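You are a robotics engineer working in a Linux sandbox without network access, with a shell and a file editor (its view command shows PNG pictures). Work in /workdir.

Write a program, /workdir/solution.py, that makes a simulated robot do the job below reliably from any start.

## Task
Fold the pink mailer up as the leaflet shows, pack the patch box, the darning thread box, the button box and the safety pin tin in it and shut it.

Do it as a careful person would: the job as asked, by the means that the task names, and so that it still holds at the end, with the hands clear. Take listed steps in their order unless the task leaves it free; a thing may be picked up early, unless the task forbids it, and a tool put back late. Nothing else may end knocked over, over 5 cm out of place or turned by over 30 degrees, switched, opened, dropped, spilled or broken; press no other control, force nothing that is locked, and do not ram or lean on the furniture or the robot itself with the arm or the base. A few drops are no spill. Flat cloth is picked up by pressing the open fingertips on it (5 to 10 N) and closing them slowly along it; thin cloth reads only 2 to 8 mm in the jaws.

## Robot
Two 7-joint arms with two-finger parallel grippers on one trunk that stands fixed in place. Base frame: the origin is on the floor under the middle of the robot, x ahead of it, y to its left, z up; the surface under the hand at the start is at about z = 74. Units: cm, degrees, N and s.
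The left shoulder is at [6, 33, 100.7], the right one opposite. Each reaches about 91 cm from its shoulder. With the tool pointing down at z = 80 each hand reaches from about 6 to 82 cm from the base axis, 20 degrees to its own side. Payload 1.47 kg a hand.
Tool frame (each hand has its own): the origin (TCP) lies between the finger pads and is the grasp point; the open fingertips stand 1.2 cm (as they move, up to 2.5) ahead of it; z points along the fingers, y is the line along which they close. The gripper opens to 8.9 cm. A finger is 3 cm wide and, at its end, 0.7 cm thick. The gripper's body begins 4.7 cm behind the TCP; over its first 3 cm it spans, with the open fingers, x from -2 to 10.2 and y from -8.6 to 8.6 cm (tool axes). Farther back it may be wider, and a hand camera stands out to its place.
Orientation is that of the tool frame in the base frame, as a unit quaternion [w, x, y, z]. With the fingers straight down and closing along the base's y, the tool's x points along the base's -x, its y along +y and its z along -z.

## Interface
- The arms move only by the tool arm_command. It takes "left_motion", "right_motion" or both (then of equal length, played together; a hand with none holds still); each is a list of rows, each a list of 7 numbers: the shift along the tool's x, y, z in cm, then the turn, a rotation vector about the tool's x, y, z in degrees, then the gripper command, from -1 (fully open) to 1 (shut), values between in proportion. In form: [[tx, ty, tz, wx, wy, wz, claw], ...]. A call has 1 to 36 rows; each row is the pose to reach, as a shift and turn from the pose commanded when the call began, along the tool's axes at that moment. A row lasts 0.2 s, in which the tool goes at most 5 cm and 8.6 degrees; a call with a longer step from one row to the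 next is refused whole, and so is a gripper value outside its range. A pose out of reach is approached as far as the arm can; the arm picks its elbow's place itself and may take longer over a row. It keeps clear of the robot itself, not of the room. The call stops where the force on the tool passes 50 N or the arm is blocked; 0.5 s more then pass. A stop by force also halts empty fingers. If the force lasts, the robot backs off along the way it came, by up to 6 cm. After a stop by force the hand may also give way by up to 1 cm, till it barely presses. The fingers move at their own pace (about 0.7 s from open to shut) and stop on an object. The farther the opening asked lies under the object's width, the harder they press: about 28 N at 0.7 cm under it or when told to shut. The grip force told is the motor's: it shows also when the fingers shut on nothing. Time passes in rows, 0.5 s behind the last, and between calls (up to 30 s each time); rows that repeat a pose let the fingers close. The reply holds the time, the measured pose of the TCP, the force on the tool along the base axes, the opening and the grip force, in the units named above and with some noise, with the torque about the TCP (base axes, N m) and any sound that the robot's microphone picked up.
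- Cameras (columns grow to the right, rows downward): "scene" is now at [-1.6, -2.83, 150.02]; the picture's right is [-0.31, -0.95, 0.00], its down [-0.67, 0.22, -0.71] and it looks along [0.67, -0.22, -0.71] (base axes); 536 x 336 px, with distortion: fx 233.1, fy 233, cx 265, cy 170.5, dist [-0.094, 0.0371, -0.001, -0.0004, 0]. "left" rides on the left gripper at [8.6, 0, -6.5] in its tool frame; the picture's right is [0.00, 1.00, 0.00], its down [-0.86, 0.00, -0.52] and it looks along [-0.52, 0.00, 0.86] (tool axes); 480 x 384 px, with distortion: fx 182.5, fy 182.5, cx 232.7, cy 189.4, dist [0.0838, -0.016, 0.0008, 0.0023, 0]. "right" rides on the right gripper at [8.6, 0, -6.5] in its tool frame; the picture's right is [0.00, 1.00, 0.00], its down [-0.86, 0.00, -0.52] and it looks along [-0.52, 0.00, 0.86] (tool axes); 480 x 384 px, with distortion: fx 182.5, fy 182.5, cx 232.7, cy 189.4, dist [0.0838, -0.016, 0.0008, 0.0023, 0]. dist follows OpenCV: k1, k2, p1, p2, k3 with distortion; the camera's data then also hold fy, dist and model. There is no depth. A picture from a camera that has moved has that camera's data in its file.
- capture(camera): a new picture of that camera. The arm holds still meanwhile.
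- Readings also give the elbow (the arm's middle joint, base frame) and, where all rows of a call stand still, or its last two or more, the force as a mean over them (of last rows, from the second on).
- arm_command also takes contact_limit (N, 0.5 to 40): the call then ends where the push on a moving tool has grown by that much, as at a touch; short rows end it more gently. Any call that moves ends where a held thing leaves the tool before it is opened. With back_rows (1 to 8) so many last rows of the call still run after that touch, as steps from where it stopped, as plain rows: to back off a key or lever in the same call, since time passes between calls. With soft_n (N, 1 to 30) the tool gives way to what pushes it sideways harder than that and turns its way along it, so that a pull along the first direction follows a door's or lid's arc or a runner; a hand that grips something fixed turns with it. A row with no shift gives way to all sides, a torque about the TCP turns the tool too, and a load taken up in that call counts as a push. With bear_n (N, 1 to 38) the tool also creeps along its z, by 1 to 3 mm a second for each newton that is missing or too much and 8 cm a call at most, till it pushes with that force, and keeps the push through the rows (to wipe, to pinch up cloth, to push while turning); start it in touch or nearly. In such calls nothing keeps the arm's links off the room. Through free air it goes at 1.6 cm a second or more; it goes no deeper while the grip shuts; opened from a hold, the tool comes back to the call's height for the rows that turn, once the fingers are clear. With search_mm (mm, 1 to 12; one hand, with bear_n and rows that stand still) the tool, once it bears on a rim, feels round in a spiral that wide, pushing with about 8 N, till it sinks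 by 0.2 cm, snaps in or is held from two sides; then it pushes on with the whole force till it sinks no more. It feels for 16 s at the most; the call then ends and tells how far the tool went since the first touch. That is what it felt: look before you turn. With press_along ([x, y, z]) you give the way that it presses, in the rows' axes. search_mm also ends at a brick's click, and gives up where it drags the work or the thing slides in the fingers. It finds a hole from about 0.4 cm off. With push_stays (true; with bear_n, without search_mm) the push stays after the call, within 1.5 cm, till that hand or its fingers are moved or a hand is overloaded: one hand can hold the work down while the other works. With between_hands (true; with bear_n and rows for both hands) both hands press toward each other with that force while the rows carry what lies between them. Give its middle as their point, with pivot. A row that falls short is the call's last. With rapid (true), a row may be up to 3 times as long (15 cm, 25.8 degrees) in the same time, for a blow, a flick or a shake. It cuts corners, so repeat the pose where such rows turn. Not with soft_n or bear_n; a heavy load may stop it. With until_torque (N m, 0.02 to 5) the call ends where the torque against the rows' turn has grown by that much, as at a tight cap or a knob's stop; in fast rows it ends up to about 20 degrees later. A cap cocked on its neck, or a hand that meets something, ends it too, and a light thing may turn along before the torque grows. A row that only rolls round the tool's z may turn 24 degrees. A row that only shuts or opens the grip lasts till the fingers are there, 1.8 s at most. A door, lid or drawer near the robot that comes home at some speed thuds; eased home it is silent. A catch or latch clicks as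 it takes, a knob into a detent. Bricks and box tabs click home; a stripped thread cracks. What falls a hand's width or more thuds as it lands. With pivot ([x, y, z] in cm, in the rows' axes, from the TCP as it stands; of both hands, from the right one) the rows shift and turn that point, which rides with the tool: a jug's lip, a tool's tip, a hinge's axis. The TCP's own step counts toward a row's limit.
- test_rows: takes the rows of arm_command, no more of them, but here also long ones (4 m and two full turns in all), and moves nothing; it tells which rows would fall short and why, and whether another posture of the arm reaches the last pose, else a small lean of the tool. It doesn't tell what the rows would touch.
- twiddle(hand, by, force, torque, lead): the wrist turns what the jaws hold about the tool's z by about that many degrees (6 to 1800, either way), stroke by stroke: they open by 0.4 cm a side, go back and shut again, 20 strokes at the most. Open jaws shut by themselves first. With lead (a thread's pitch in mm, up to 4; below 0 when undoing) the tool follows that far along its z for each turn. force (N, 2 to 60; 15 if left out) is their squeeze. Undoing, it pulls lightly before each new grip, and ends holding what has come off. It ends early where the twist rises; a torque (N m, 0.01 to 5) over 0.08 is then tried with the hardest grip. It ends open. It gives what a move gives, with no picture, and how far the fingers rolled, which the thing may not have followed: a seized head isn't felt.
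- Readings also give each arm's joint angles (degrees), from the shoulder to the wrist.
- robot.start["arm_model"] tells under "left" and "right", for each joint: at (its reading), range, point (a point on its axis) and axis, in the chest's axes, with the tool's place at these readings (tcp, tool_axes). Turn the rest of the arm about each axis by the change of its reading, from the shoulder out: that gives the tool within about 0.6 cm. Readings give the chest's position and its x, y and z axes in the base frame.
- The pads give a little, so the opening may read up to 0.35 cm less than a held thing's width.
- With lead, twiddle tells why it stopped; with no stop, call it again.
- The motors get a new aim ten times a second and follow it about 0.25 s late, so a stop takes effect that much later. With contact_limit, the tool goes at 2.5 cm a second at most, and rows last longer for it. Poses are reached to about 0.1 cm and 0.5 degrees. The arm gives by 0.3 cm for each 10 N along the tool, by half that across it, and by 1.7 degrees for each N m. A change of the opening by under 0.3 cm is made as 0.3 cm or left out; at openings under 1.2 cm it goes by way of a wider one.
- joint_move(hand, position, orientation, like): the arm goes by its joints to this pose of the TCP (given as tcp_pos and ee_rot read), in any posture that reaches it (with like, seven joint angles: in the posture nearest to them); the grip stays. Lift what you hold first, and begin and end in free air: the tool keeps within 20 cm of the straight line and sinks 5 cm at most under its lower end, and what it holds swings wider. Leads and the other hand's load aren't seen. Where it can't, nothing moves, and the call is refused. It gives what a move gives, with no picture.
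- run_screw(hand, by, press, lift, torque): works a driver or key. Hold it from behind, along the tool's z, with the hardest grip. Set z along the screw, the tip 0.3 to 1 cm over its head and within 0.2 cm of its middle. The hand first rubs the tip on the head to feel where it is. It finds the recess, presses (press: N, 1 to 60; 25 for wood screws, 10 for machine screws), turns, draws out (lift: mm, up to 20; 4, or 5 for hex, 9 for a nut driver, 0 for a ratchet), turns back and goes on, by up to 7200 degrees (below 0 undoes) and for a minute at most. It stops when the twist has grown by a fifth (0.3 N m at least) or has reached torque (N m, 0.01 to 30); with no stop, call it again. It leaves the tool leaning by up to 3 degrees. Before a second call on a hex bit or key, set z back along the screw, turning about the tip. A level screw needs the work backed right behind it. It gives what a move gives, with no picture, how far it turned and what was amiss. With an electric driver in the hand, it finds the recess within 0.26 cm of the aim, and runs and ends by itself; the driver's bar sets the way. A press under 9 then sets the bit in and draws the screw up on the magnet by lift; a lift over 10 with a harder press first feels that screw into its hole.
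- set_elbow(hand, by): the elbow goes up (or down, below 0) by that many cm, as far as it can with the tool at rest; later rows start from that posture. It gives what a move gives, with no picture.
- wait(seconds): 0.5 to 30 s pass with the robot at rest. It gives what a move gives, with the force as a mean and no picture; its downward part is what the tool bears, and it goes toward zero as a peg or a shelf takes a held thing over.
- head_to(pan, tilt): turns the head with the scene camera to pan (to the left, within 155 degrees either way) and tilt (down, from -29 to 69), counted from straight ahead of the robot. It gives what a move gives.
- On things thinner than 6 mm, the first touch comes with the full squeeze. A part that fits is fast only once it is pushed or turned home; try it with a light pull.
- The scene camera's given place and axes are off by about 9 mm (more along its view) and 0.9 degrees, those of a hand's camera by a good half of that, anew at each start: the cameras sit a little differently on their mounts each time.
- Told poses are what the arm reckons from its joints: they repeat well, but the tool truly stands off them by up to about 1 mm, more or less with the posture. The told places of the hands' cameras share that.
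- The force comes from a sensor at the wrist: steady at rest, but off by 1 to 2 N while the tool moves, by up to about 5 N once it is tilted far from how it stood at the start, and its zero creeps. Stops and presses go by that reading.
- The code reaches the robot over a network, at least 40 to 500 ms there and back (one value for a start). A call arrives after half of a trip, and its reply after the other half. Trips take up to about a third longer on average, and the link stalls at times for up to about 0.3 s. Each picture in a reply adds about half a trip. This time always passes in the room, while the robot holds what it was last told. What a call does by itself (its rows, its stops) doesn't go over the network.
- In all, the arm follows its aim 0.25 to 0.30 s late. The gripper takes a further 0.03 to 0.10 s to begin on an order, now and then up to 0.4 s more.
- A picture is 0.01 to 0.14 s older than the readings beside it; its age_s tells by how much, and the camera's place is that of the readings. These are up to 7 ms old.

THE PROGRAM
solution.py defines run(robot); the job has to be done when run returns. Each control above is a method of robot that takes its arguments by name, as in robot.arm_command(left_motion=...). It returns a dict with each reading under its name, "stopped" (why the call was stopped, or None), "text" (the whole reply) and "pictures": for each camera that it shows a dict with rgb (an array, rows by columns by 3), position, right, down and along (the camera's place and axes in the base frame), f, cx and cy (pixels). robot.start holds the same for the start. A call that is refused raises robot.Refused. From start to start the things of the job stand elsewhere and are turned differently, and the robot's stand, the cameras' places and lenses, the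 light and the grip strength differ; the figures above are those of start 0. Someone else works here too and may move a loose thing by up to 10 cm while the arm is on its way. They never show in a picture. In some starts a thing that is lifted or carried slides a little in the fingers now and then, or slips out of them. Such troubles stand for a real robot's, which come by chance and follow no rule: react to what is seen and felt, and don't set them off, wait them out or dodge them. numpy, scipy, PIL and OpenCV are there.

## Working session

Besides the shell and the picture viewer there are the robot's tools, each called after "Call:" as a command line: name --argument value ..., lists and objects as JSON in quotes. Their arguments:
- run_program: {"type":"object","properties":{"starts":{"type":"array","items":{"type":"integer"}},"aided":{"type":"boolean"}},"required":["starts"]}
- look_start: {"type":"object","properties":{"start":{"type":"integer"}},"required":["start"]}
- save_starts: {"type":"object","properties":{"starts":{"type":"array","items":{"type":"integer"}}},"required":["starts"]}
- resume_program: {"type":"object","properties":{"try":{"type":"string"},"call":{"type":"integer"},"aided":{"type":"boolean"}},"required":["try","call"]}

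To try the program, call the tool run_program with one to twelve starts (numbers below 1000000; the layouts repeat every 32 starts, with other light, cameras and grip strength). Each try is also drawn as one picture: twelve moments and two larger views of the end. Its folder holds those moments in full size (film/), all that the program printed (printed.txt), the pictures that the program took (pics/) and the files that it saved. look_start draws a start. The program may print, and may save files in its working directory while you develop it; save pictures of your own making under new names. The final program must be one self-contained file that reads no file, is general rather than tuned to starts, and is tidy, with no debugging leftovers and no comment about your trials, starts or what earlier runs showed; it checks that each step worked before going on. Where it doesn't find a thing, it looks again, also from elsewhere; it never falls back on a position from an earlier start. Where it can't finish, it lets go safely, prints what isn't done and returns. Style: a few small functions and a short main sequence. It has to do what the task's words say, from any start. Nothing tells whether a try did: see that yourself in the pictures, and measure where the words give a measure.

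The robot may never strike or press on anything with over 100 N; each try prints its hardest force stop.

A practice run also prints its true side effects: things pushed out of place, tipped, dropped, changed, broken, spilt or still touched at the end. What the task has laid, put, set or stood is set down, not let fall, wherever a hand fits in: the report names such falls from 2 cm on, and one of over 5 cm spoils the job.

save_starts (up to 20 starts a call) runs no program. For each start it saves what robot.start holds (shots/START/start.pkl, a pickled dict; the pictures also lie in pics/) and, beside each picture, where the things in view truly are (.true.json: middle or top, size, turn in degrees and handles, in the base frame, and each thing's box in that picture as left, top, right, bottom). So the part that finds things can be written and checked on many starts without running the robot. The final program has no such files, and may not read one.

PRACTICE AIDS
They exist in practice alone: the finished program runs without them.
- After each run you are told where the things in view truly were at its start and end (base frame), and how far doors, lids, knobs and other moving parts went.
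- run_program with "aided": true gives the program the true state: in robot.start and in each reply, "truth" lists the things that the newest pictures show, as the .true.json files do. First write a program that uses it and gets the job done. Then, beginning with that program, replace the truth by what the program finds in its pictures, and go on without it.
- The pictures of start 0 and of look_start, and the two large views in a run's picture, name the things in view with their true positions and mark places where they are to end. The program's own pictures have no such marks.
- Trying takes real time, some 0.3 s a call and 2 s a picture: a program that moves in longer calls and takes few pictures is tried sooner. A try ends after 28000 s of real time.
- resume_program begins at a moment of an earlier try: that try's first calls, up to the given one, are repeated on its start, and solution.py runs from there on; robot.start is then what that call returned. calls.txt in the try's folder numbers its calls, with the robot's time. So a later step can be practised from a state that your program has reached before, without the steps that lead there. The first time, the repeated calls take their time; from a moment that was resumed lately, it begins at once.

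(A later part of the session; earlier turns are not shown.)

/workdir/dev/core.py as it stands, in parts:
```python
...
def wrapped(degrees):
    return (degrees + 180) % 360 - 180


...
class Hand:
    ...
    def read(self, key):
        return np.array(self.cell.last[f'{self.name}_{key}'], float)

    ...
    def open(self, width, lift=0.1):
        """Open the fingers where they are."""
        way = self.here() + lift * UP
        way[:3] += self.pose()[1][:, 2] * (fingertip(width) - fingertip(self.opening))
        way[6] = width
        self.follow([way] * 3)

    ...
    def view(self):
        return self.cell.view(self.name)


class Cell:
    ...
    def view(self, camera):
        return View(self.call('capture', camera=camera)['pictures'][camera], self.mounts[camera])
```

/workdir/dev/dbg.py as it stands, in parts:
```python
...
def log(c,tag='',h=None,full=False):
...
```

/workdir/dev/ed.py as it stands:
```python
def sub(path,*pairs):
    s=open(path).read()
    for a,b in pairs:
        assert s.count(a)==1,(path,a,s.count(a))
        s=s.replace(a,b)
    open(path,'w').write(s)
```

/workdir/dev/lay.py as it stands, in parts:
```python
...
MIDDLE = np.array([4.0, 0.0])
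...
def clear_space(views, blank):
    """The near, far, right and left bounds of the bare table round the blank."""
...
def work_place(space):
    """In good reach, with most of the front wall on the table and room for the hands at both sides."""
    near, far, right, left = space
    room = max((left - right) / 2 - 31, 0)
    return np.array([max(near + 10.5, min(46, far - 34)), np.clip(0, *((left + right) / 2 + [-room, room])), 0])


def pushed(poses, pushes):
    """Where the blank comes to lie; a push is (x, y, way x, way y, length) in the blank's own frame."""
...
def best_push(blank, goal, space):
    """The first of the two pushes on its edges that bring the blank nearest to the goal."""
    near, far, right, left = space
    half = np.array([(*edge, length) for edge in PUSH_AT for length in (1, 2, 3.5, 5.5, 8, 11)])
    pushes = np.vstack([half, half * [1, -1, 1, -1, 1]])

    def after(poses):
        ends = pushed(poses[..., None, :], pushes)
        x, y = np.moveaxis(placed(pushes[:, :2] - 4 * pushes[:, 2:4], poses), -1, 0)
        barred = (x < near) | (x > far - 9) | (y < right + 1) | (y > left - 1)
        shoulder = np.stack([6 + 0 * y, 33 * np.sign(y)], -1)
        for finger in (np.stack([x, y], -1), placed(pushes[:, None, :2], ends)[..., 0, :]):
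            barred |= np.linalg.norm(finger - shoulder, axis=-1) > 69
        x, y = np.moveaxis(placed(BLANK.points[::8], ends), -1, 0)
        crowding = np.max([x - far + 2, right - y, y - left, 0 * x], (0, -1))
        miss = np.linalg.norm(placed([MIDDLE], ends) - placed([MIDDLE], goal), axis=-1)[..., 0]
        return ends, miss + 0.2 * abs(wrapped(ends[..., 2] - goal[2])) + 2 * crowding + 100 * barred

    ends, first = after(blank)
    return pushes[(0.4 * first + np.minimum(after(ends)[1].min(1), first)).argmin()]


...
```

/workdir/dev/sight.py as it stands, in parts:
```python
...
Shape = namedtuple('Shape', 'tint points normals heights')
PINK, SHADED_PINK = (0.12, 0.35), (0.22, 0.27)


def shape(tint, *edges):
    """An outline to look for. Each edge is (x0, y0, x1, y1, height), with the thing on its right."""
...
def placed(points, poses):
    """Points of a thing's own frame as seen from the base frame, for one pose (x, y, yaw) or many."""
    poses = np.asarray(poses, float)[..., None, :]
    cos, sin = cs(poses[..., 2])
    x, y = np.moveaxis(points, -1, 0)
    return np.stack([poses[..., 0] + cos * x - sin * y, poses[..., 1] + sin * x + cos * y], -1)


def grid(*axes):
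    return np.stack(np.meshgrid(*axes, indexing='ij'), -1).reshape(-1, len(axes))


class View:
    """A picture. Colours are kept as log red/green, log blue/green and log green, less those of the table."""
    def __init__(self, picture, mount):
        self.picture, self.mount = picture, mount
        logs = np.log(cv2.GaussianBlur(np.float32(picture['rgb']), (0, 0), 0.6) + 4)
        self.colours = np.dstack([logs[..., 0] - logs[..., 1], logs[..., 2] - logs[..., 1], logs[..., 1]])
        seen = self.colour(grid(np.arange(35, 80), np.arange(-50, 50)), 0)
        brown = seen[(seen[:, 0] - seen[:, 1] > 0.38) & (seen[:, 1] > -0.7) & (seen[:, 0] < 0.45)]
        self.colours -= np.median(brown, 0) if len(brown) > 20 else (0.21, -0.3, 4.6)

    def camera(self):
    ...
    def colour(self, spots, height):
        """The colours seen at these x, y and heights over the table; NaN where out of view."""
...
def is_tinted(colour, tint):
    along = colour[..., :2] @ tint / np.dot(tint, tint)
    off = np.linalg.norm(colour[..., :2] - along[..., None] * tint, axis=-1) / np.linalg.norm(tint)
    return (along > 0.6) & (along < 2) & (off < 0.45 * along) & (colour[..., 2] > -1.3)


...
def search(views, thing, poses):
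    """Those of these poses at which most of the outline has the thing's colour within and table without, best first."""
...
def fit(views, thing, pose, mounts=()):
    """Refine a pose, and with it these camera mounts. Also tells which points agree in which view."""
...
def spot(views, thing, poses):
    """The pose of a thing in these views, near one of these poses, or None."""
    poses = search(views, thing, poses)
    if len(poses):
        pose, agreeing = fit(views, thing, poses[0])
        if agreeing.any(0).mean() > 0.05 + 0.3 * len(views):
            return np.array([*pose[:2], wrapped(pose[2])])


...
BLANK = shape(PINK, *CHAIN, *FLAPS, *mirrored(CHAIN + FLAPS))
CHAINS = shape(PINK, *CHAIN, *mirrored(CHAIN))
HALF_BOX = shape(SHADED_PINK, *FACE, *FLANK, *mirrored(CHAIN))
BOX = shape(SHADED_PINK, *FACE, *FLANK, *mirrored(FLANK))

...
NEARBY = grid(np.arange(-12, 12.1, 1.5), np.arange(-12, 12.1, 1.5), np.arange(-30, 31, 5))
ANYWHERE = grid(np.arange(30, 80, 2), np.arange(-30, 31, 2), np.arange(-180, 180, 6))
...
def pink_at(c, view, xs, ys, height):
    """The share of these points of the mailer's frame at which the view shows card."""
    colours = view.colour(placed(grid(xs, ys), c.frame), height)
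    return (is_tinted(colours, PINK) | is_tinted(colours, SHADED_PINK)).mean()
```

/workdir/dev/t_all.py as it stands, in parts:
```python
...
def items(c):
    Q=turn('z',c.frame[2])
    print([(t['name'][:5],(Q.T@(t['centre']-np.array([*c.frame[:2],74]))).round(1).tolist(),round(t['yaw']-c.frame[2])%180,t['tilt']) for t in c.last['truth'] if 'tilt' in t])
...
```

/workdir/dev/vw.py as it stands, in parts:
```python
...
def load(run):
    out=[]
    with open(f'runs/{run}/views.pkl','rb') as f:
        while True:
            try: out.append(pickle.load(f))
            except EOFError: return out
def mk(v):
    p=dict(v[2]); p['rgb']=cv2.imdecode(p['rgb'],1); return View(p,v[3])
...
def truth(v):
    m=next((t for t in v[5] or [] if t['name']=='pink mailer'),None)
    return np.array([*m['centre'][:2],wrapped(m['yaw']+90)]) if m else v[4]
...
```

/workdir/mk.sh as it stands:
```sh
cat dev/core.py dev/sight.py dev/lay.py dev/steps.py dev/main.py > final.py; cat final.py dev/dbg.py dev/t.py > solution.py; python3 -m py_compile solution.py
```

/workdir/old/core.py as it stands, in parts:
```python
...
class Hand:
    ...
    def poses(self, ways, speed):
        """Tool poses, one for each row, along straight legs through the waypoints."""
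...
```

View /workdir/tmp/m.png

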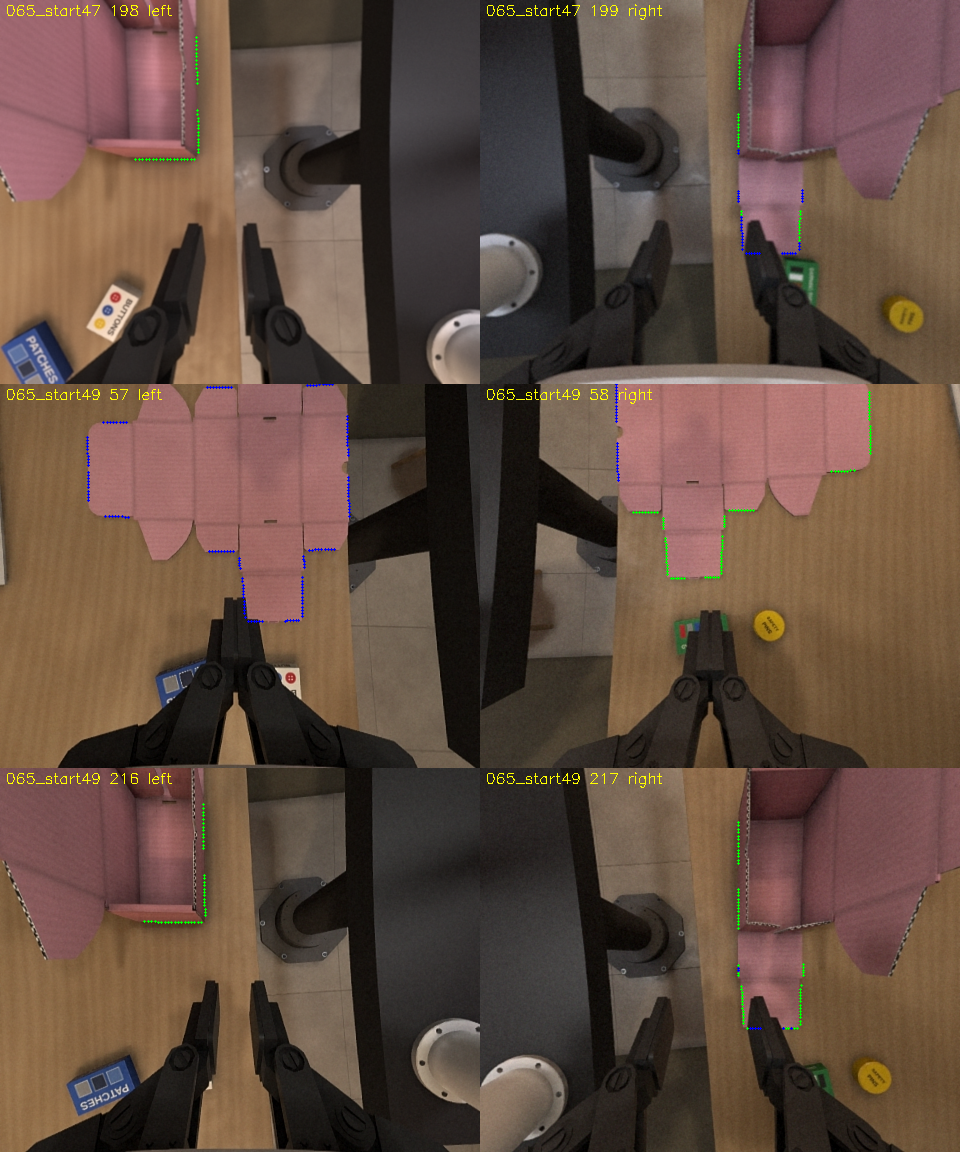

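```bash
cd /workdir; cat > tmp/pk.py <<'EOF'
import sys,time; __name__='m'
exec(open('dev/vw.py').read())
from multiprocessing import Pool
np.set_printoptions(precision=2,suppress=True,linewidth=200)
def one(d):
    V={v[0]:v for v in load(d[5:])}; out=[]; name='BLANK'; step=''
    for l in open(d+'/log.txt'):
        if l.startswith('>>'):
            step=l
            if 'crease' in l: name='CHAINS'
            if 'latch the left' in l: name='HALF_BOX'
            if 'latch the right' in l: name='BOX'
        m=re.match(r'  see#(\d+) pink .*locate<',l)
        if not m: continue
        n=int(m[1]); vs=[V[k] for k in (n-1,n) if k in V and V[k][1]!='scene' and 'locate' in V[k][6]]; W=[mk(v) for v in vs]; sh=globals()[name]
        ts=[truth(v) for v in vs if any(t['name']=='pink mailer' for t in v[5])]
        if not ts: continue
        t=ts[0]; t0=time.process_time()
        p=spot(W,sh,ANYWHERE if name=='BLANK' else vs[0][4]+NEARBY); dt=time.process_time()-t0
        e=np.full(3,np.nan) if p is None else p-t; e[2]=wrapped(e[2])
        sh_true=fit(W,sh,t)[1].any(0).mean()
        wrong=0
        for off in ([4,0,0],[-4,0,0],[0,4,0],[0,-4,0],[0,0,20],[0,0,180],[3,3,-15]):
            q,a=fit(W,sh,t+off)
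            if (abs(q-t)>[.8,.8,4]).any(): wrong=max(wrong,a.any(0).mean())
        out.append((name,len(W),e,sh_true,wrong,d[5:],n,dt))
    return out
D=[d for r in sys.argv[1:] for d in sorted(glob.glob(f'runs/{r}*')) if d!='runs/065_start45']
import __main__; __main__.one=one; one.__module__='__main__'
R={}
for o in Pool(4).map(one,D):
    for r in o: R.setdefault(r[:2],[]).append(r)
for k,v in sorted(R.items()):
    E=np.array([r[2] for r in v]); w=min(v,key=lambda r:r[3]); x=max(v,key=lambda r:r[4])
    print(k,len(v),'max',np.nanmax(abs(E),0),'true',np.sort([r[3] for r in v])[:4],w[5:7],'wrong',np.sort([r[4] for r in v])[-3:],x[5:7],'none',[r[5:7] for r in v if np.isnan(r[2][0])][:5],round(max(r[7] for r in v),1))
EOF
nproc; time OMP_NUM_THREADS=1 python3 tmp/pk.py 060 062 064 065
```

```text
2
('BLANK', 2) 125 max [0.7  0.89 1.39] true [0.48 0.48 0.59 0.62] ('065_start49', 58) wrong [0.71 0.79 0.82] ('062_start34', 5) none [('060_start28', 5), ('064_start43', 5), ('065_start49', 58), ('065_start50', 5)] 1.6
('BOX', 2) 180 max [0.46 0.31 0.85] true [0.71 0.81 0.84 0.85] ('062_start35', 454) wrong [1. 1. 1.] ('060_start28', 451) none [('062_start35', 450), ('062_start35', 454)] 0.1
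('CHAINS', 1) 42 max [0.39 0.29 0.73] true [0.43 0.43 0.43 0.43] ('060_start28', 126) wrong [0.5 0.5 0.5] ('060_start26', 67) none [] 0.1
('CHAINS', 2) 87 max [0.23 0.26 0.62] true [0.91 0.92 0.93 0.94] ('064_start45', 139) wrong [1. 1. 1.] ('060_start28', 154) none [] 0.1
('HALF_BOX', 2) 29 max [0.17 0.22 0.71] true [0.49 0.5  0.51 0.53] ('065_start47', 227) wrong [0.59 0.59 0.6 ] ('065_start51', 176) none [('065_start47', 199), ('065_start47', 203), ('065_start47', 207), ('065_start47', 211), ('065_start47', 215)] 0.1
real	2m6.811s
user	3m41.172s
sys	0m11.434s
```

```bash
cd /workdir; python3 - <<'EOF'
exec(open('dev/ed.py').read())
sub('dev/sight.py',
("PINK, SHADED_PINK = (0.12, 0.35), (0.22, 0.27)\n","PINK = (0.15, 0.32)\n"),
("HALF_BOX = shape(SHADED_PINK,","HALF_BOX = shape(PINK,"),
("\nBOX = shape(SHADED_PINK,","\nBOX = shape(PINK,"),
("(off < 0.45 * along)","(off < 0.6 * along)"),
('''    colours = view.colour(placed(grid(xs, ys), c.frame), height)
    return (is_tinted(colours, PINK) | is_tinted(colours, SHADED_PINK)).mean()''','''    return is_tinted(view.colour(placed(grid(xs, ys), c.frame), height), PINK).mean()'''),
('''        self.colours -= np.median(brown, 0) if len(brown) > 20 else (0.21, -0.3, 4.6)
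''','''        if len(brown) > 20:
            self.colours -= np.median(brown[brown[:, 1] < np.percentile(brown[:, 1], 15) + 0.18], 0)
        else:
            self.colours -= (0.21, -0.3, 4.6)
'''),
('''    poses = search(views, thing, poses)
    if len(poses):
        pose, agreeing = fit(views, thing, poses[0])
        if agreeing.any(0).mean() > 0.05 + 0.3 * len(views):
            return np.array([*pose[:2], wrapped(pose[2])])
''','''    fits = [fit(views, thing, pose) for pose in search(views, thing, poses)[:3]]
    if fits:
        pose, agreeing = max(fits, key=lambda found: found[1].sum())
        if agreeing.any(0).mean() > 0.1 + 0.23 * len(views):
            return np.array([*pose[:2], wrapped(pose[2])])
'''))
sub('tmp/pk.py',("[0,0,20],[0,0,180],[3,3,-15])","[0,0,20],[0,0,180*(name=='BLANK')],[3,3,-15])"),("[.8,.8,4]","[1.2,1.2,4]"),("Pool(4)","Pool(2)"))
EOF
sh mk.sh; time OMP_NUM_THREADS=1 python3 tmp/pk.py 060 062 064 065;  python3 tmp/it.py 058 060 062 064 065 2>&1 | tail -14
```

```text
('BLANK', 2) 125 max [0.69 0.85 1.37] true [0.5  0.59 0.6  0.62] ('065_start50', 5) wrong [0.68 0.68 0.68] ('062_start35', 5) none [('065_start50', 5)] 1.3
('BOX', 2) 180 max [1.86 2.03 0.91] true [0.69 0.71 0.71 0.71] ('064_start38', 238) wrong [0.52 0.53 0.61] ('062_start35', 450) none [] 0.2
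('CHAINS', 1) 42 max [0.42 0.25 0.67] true [0.43 0.43 0.43 0.43] ('060_start28', 126) wrong [0.2  0.2  0.21] ('065_start49', 99) none [] 0.1
('CHAINS', 2) 87 max [0.23 0.24 0.62] true [0.91 0.93 0.94 0.94] ('064_start45', 139) wrong [0.29 0.31 0.33] ('064_start38', 154) none [] 0.1
('HALF_BOX', 2) 29 max [0.17 0.3  0.74] true [0.83 0.86 0.86 0.86] ('060_start26', 197) wrong [0.61 0.66 0.67] ('065_start47', 203) none [] 0.1
('butt', 'find_item') 21 max [0.19 0.22 0.75] rms [0.11 0.12 0.4 ] score [0.67 0.69 0.7 ] ('062_start36', '280') 0.4
('butt', 'pick_up') 65 max [0.31 0.18 1.15] rms [0.12 0.08 0.43] score [0.63 0.66 0.66] ('058_start7', '288') 0.2
('darn', 'find_item') 25 max [0.29 0.34 0.75] rms [0.13 0.15 0.34] score [0.66 0.66 0.66] ('064_start38', '273') 0.3
('darn', 'pick_up') 68 max [0.35 0.35 1.25] rms [0.16 0.14 0.45] score [0.6  0.61 0.61] ('065_start51', '235') 0.3
('patc', 'find_item') 21 max [0.2  0.24 1.2 ] rms [0.1  0.11 0.45] score [0.62 0.65 0.7 ] ('065_start46', '231') 0.4
('patc', 'pick_up') 63 max [0.31 0.23 1.  ] rms [0.12 0.1  0.44] score [0.7  0.71 0.71] ('062_start36', '239') 0.3
('safe', 'find_item') 20 max [0.33 0.26 0.  ] rms [0.16 0.13 0.  ] score [0.69 0.72 0.72] ('064_start40', '295') 0.3
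('safe', 'pick_up') 61 max [0.51 0.51 0.  ] rms [0.16 0.21 0.  ] score [0.59 0.64 0.7 ] ('065_start48', '302') 0.3
darning thread box [(0.17, '065_start46', '231', [0, 0, 0]), (0.16, '065_start48', '223', [0, 0, 0]), (0.15, '065_start49', '301', [0, 0, 0])]
safety pin tin [(0.32, '065_start48', '271', [0, 0, 0]), (0.31, '060_start9', '216', [0, 0, 0]), (0.31, '060_start9', '264', [0, 0, 0])]
patch box [(0.22, '060_start26', '259', [0, 0, 0]), (0.22, '060_start9', '240', [0, 0, 0]), (0.21, '060_start9', '264', [0, 0, 0])]
button box [(0.36, '065_start48', '247', [0, 0, 0]), (0.36, '065_start48', '295', [0, 0, 0]), (0.35, '060_start26', '259', [0, 0, 0])]
real	2m7.576s
user	3m33.109s
sys	0m9.263s
```

```bash
cd /workdir; python3 - <<'EOF'
exec(open('dev/ed.py').read())
sub('dev/sight.py',
("PINK = (0.15, 0.32)\n","PINK, SHADED_PINK = (0.15, 0.32), (0.22, 0.27)\n"),
("\nBOX = shape(PINK,","\nBOX = shape(SHADED_PINK,"),
('''    return is_tinted(view.colour(placed(grid(xs, ys), c.frame), height), PINK).mean()''','''    colours = view.colour(placed(grid(xs, ys), c.frame), height)
    return (is_tinted(colours, PINK) | is_tinted(colours, SHADED_PINK)).mean()'''))
s=open('dev/lay.py').read()
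old=s[s.index("    def after(poses):"):s.index("    ends, first = after(blank)")]
new='''    def after(poses):
        ends = pushed(poses[..., None, :], pushes)
        first = placed(pushes[:, :2] - 2.6 * pushes[:, 2:4], poses)
        last = placed(pushes[:, None, :2], ends)[..., 0, :]
        x, y = np.moveaxis(first, -1, 0)
        reach = np.linalg.norm([first, last] - np.stack([6 + 0 * y, 33 * np.sign(y)], -1), axis=-1).max(0)
        barred = (x < near) | (x > far - 10) | (y < right + 2) | (y > left - 2) | (reach > 68.5)
        x, y = np.moveaxis(placed(BLANK.points[::8], ends), -1, 0)
        middle = placed([MIDDLE], ends)[..., 0, :]
        crowding = np.max([x - far + 2, right - y, y - left], (0, -1)).clip(0) + (near + 13 - middle[..., 0]).clip(0)
        miss = np.linalg.norm(middle - placed([MIDDLE], goal), axis=-1)
        return ends, miss + 0.2 * abs(wrapped(ends[..., 2] - goal[2])) + 2 * crowding + 100 * barred

'''
open('dev/lay.py','w').write(s.replace(old,new))
EOF
sh mk.sh; cat > tmp/sim.py <<'EOF'
import pickle,json,time,sys
exec(open('dev/core.py').read()+open('dev/sight.py').read()+open('dev/lay.py').read())
np.set_printoptions(precision=1,suppress=True,linewidth=200)
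rng=np.random.default_rng(0)
for n in range(32):
    s=pickle.load(open(f'shots/{n}/start.pkl','rb'))
    T={t['name']:t for c in s['pictures'] for t in json.load(open(f'shots/{n}/pics/000_{c}.true.json'))['things']}
    m=T['pink mailer']; b0=np.array([*m['centre'][:2],wrapped(m['yaw']+90)])
    sp0=np.array(clear_space([View(p,np.zeros(6)) for p in s['pictures'].values()],b0)); K=[]; W=[]
    for rep in range(12):
        sp=sp0+rng.integers(-1,2,4); goal=work_place(sp); b=b0.copy(); worst=np.full(3,-9.)
        for k in range(30):
            if abs(goal - b)[:2].max() < 1.6 and abs(wrapped(b[2])) < 4: break
            SPREAD=15; p=best_push(b,goal,sp); SPREAD=rng.uniform(12,18); b=pushed(b,p)+rng.normal(0,[.3,.3,.7])*p[4]/4
            x,y=placed(BLANK.points,b).T
            worst=np.maximum(worst,[x.max()-sp0[1],max(y.max()-sp0[3],sp0[2]-y.min()),sp0[0]+14.5-placed([MIDDLE],b)[0,0]])
        K.append(k); W.append(worst)
    print(n,b0,sp0,K,np.max(W,0))
EOF
python3 tmp/sim.py
```

```text
0 [56.8 -5.   0. ] [ 38.5  95.5 -35.   28. ] [3, 3, 3, 2, 2, 2, 2, 3, 4, 2, 4, 2] [-9.  -3.8  0.7]
1 [ 61.7  -2.  145. ] [ 34.5  89.5 -28.   34. ] [9, 9, 11, 10, 10, 9, 8, 9, 9, 9, 10, 9] [-7.   2.2  3. ]
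2 [46.8  0.   0. ] [ 30.5  83.5 -34.   31. ] [0, 0, 0, 0, 0, 0, 0, 0, 0, 0, 0, 0] [-9. -9. -9.]
3 [53.9 -9.6  6. ] [ 34.5  86.5 -47.   18. ] [2, 2, 4, 3, 3, 3, 3, 2, 4, 3, 2, 3] [-5.9  0.7  0.3]
4 [51.7  6.6 10. ] [ 34.5  90.5 -31.   26. ] [3, 4, 4, 4, 4, 4, 3, 4, 3, 3, 4, 4] [-6.6  0.1 -0.3]
5 [46.8 -1.  -5. ] [ 29.5  85.5 -30.   27. ] [1, 1, 1, 1, 1, 1, 1, 1, 1, 1, 1, 1] [-9.  -2.5 -5.8]
6 [ 51.8 -10.    0. ] [ 33.5  84.5 -38.   16. ] [2, 2, 2, 2, 2, 3, 2, 3, 2, 3, 2, 2] [-4.8  0.6 -0.8]
7 [56.8  2.1  1. ] [ 38.5  92.5 -34.   27. ] [2, 2, 5, 4, 3, 3, 3, 3, 4, 3, 5, 2] [-5.5  3.7  1.6]
8 [52.8 -9.2 23. ] [ 33.5  86.5 -37.   26. ] [4, 3, 3, 2, 3, 3, 2, 3, 3, 3, 2, 2] [-6.2 -1.4 -0.1]
9 [51.8 10.   0. ] [ 30.5  89.5 -22.   41. ] [3, 2, 3, 4, 2, 3, 2, 3, 2, 2, 2, 2] [-9.  -3.5 -3.9]
10 [ 63.2  -5.9 111. ] [ 38.5  94.5 -28.   34. ] [7, 6, 7, 6, 9, 8, 5, 8, 10, 10, 10, 9] [-1.6  5.5  1.8]
11 [51.9 -3.1 -4. ] [ 33.5  92.5 -35.   30. ] [3, 2, 3, 2, 3, 2, 3, 3, 2, 3, 3, 2] [-9.  -2.9 -0.3]
12 [  70.4   -1.2 -177. ] [ 39.5  89.5 -32.   30. ] [14, 15, 13, 14, 13, 13, 15, 14, 12, 12, 16, 14] [0.2 1.5 4. ]
13 [  58.9   -7.7 -133. ] [ 34.5  90.5 -39.   19. ] [10, 9, 8, 9, 7, 8, 8, 8, 10, 7, 8, 7] [-8.3  3.6  2.6]
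14 [ 54.1  -8.2 -56. ] [ 27.5  82.5 -39.   19. ] [6, 4, 6, 4, 5, 4, 4, 6, 5, 4, 4, 5] [-0.   0.1 -6.2]
15 [56.7  1.1 29. ] [ 38.5  93.5 -34.   23. ] [5, 5, 6, 4, 4, 4, 4, 5, 5, 4, 6, 6] [-3.3  1.9  0.2]
16 [ 50.7 -16.  -47. ] [ 28.5  86.5 -41.   19. ] [3, 3, 4, 4, 3, 3, 2, 4, 4, 2, 3, 3] [-7.5  0.6 -4.8]
17 [51.8 -5.   0. ] [ 32.5  89.5 -33.   31. ] [3, 3, 3, 2, 3, 3, 4, 4, 4, 3, 3, 3] [-8.7  0.6 -1.1]
18 [ 68.7   1.2 142. ] [ 38.5  94.5 -35.   38. ] [12, 11, 11, 13, 13, 11, 12, 12, 11, 11, 10, 13] [-4.7 -2.4  3.2]
19 [46.8  5.   0. ] [ 28.5  88.5 -26.   32. ] [1, 0, 0, 2, 0, 0, 1, 1, 1, 1, 0, 1] [-9.  -2.2 -6.8]
20 [46.8  0.   0. ] [ 28.5  84.5 -31.   28. ] [2, 0, 1, 1, 0, 2, 0, 0, 1, 0, 0, 0] [-7.3 -2.2 -6.7]
21 [ 51.8 -10.    0. ] [ 34.5  92.5 -38.   18. ] [2, 2, 3, 2, 4, 2, 2, 2, 2, 4, 2, 3] [-9.  -0.2 -0.4]
22 [51.8 -5.   0. ] [ 35.5  92.5 -38.   22. ] [3, 2, 3, 4, 3, 5, 2, 2, 3, 2, 3, 3] [-9.   1.1  1.7]
23 [56.7  0.3  3. ] [ 37.5  93.5 -28.   27. ] [2, 2, 2, 3, 3, 2, 2, 4, 2, 3, 3, 2] [-9.   1.   1.5]
24 [56.7  3.4 -4. ] [ 38.5  90.5 -25.   34. ] [2, 2, 3, 2, 2, 2, 5, 2, 2, 2, 3, 2] [-7.1 -0.2  2.5]
25 [51.9 -1.5 -6. ] [ 34.5  86.5 -33.   28. ] [2, 2, 2, 2, 2, 2, 2, 2, 2, 2, 2, 2] [-7.2 -3.8  0.5]
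26 [ 51.8  16.8 -58. ] [ 29.5  87.5 -24.   36. ] [4, 4, 3, 4, 4, 4, 4, 4, 4, 3, 4, 3] [-7.   2.4 -3.9]
27 [46.8  3.8  0. ] [ 26.5  78.5 -31.   31. ] [1, 2, 2, 2, 1, 2, 3, 2, 3, 2, 2, 2] [-1.1 -0.7 -5.1]
28 [ 62.5  -1.  122. ] [ 31.5  81.5 -27.   39. ] [10, 10, 10, 10, 8, 9, 9, 10, 10, 9, 9, 8] [1.4 0.1 0.4]
29 [ 54.5  -5.7 -27. ] [ 34.5  90.5 -34.   35. ] [4, 4, 5, 4, 4, 5, 4, 4, 4, 5, 5, 4] [-3.8 -2.4 -0. ]
30 [ 51.9  -4.7 -12. ] [ 29.5  80.5 -38.   27. ] [3, 1, 2, 2, 2, 2, 2, 2, 2, 2, 3, 2] [-2.9 -3.5 -4.7]
31 [41.8 -5.   0. ] [ 23.5  80.5 -36.   29. ] [2, 3, 2, 2, 3, 2, 2, 2, 1, 3, 2, 2] [-3.5 -4.2 -7.8]
```

```bash
cd /workdir; python3 - <<'EOF'
exec(open('dev/ed.py').read())
sub('dev/lay.py',("np.max([x - far + 2, right - y, y - left], (0, -1)).clip(0) + (near + 13 - middle[..., 0]).clip(0)",
 "np.max([2 * (x - far + 3), right - y, y - left], (0, -1)).clip(0)\n        crowding += (near + 13 - middle[..., 0]).clip(0)"))
EOF
sh mk.sh; python3 tmp/sim.py | awk '{print $1, $(NF-2), $(NF-1), $NF}' | tr '\n' ';'; python3 tmp/sim.py | grep -c " 2[0-9][],]"
```

```text
0 [-9. -3.8 0.7];1 2.2 3. ];2 [-9. -9. -9.];3 [-5.9 0.7 0.3];4 [-6.6 0.1 -0.3];5 [-9. -2.5 -5.8];6 [-4.8 0.6 -0.8];7 [-5.5 3.7 1.6];8 [-6.2 -1.4 -0.1];9 [-9. -3.5 -3.9];10 [-3.8 5.5 1.8];11 [-9. -2.9 -0.3];12 [0.7 3. 5.2];13 [-8.3 3.6 1.9];14 [-0. 0.1 -6.2];15 [-3.3 1.9 0.2];16 [-7.5 0.6 -4.8];17 [-8.7 0.6 -1.1];18 [-4.7 -2.4 3.2];19 [-9. -2.2 -6.8];20 [-7.3 -2.2 -6.7];21 [-9. -0.2 -0.4];22 [-9. 1.1 1.7];23 [-9. 1. 1.5];24 [-7.1 -0.2 2.5];25 [-7.2 -3.8 0.5];26 [-7. 2.4 -3.9];27 [-1.1 -0.7 -5.1];28 [-0.4 0.1 0.4];29 [-3.8 -2.4 0.1];30 [-2.9 -3.5 -4.7];31 [-3.5 -4.2 -7.8];0
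```

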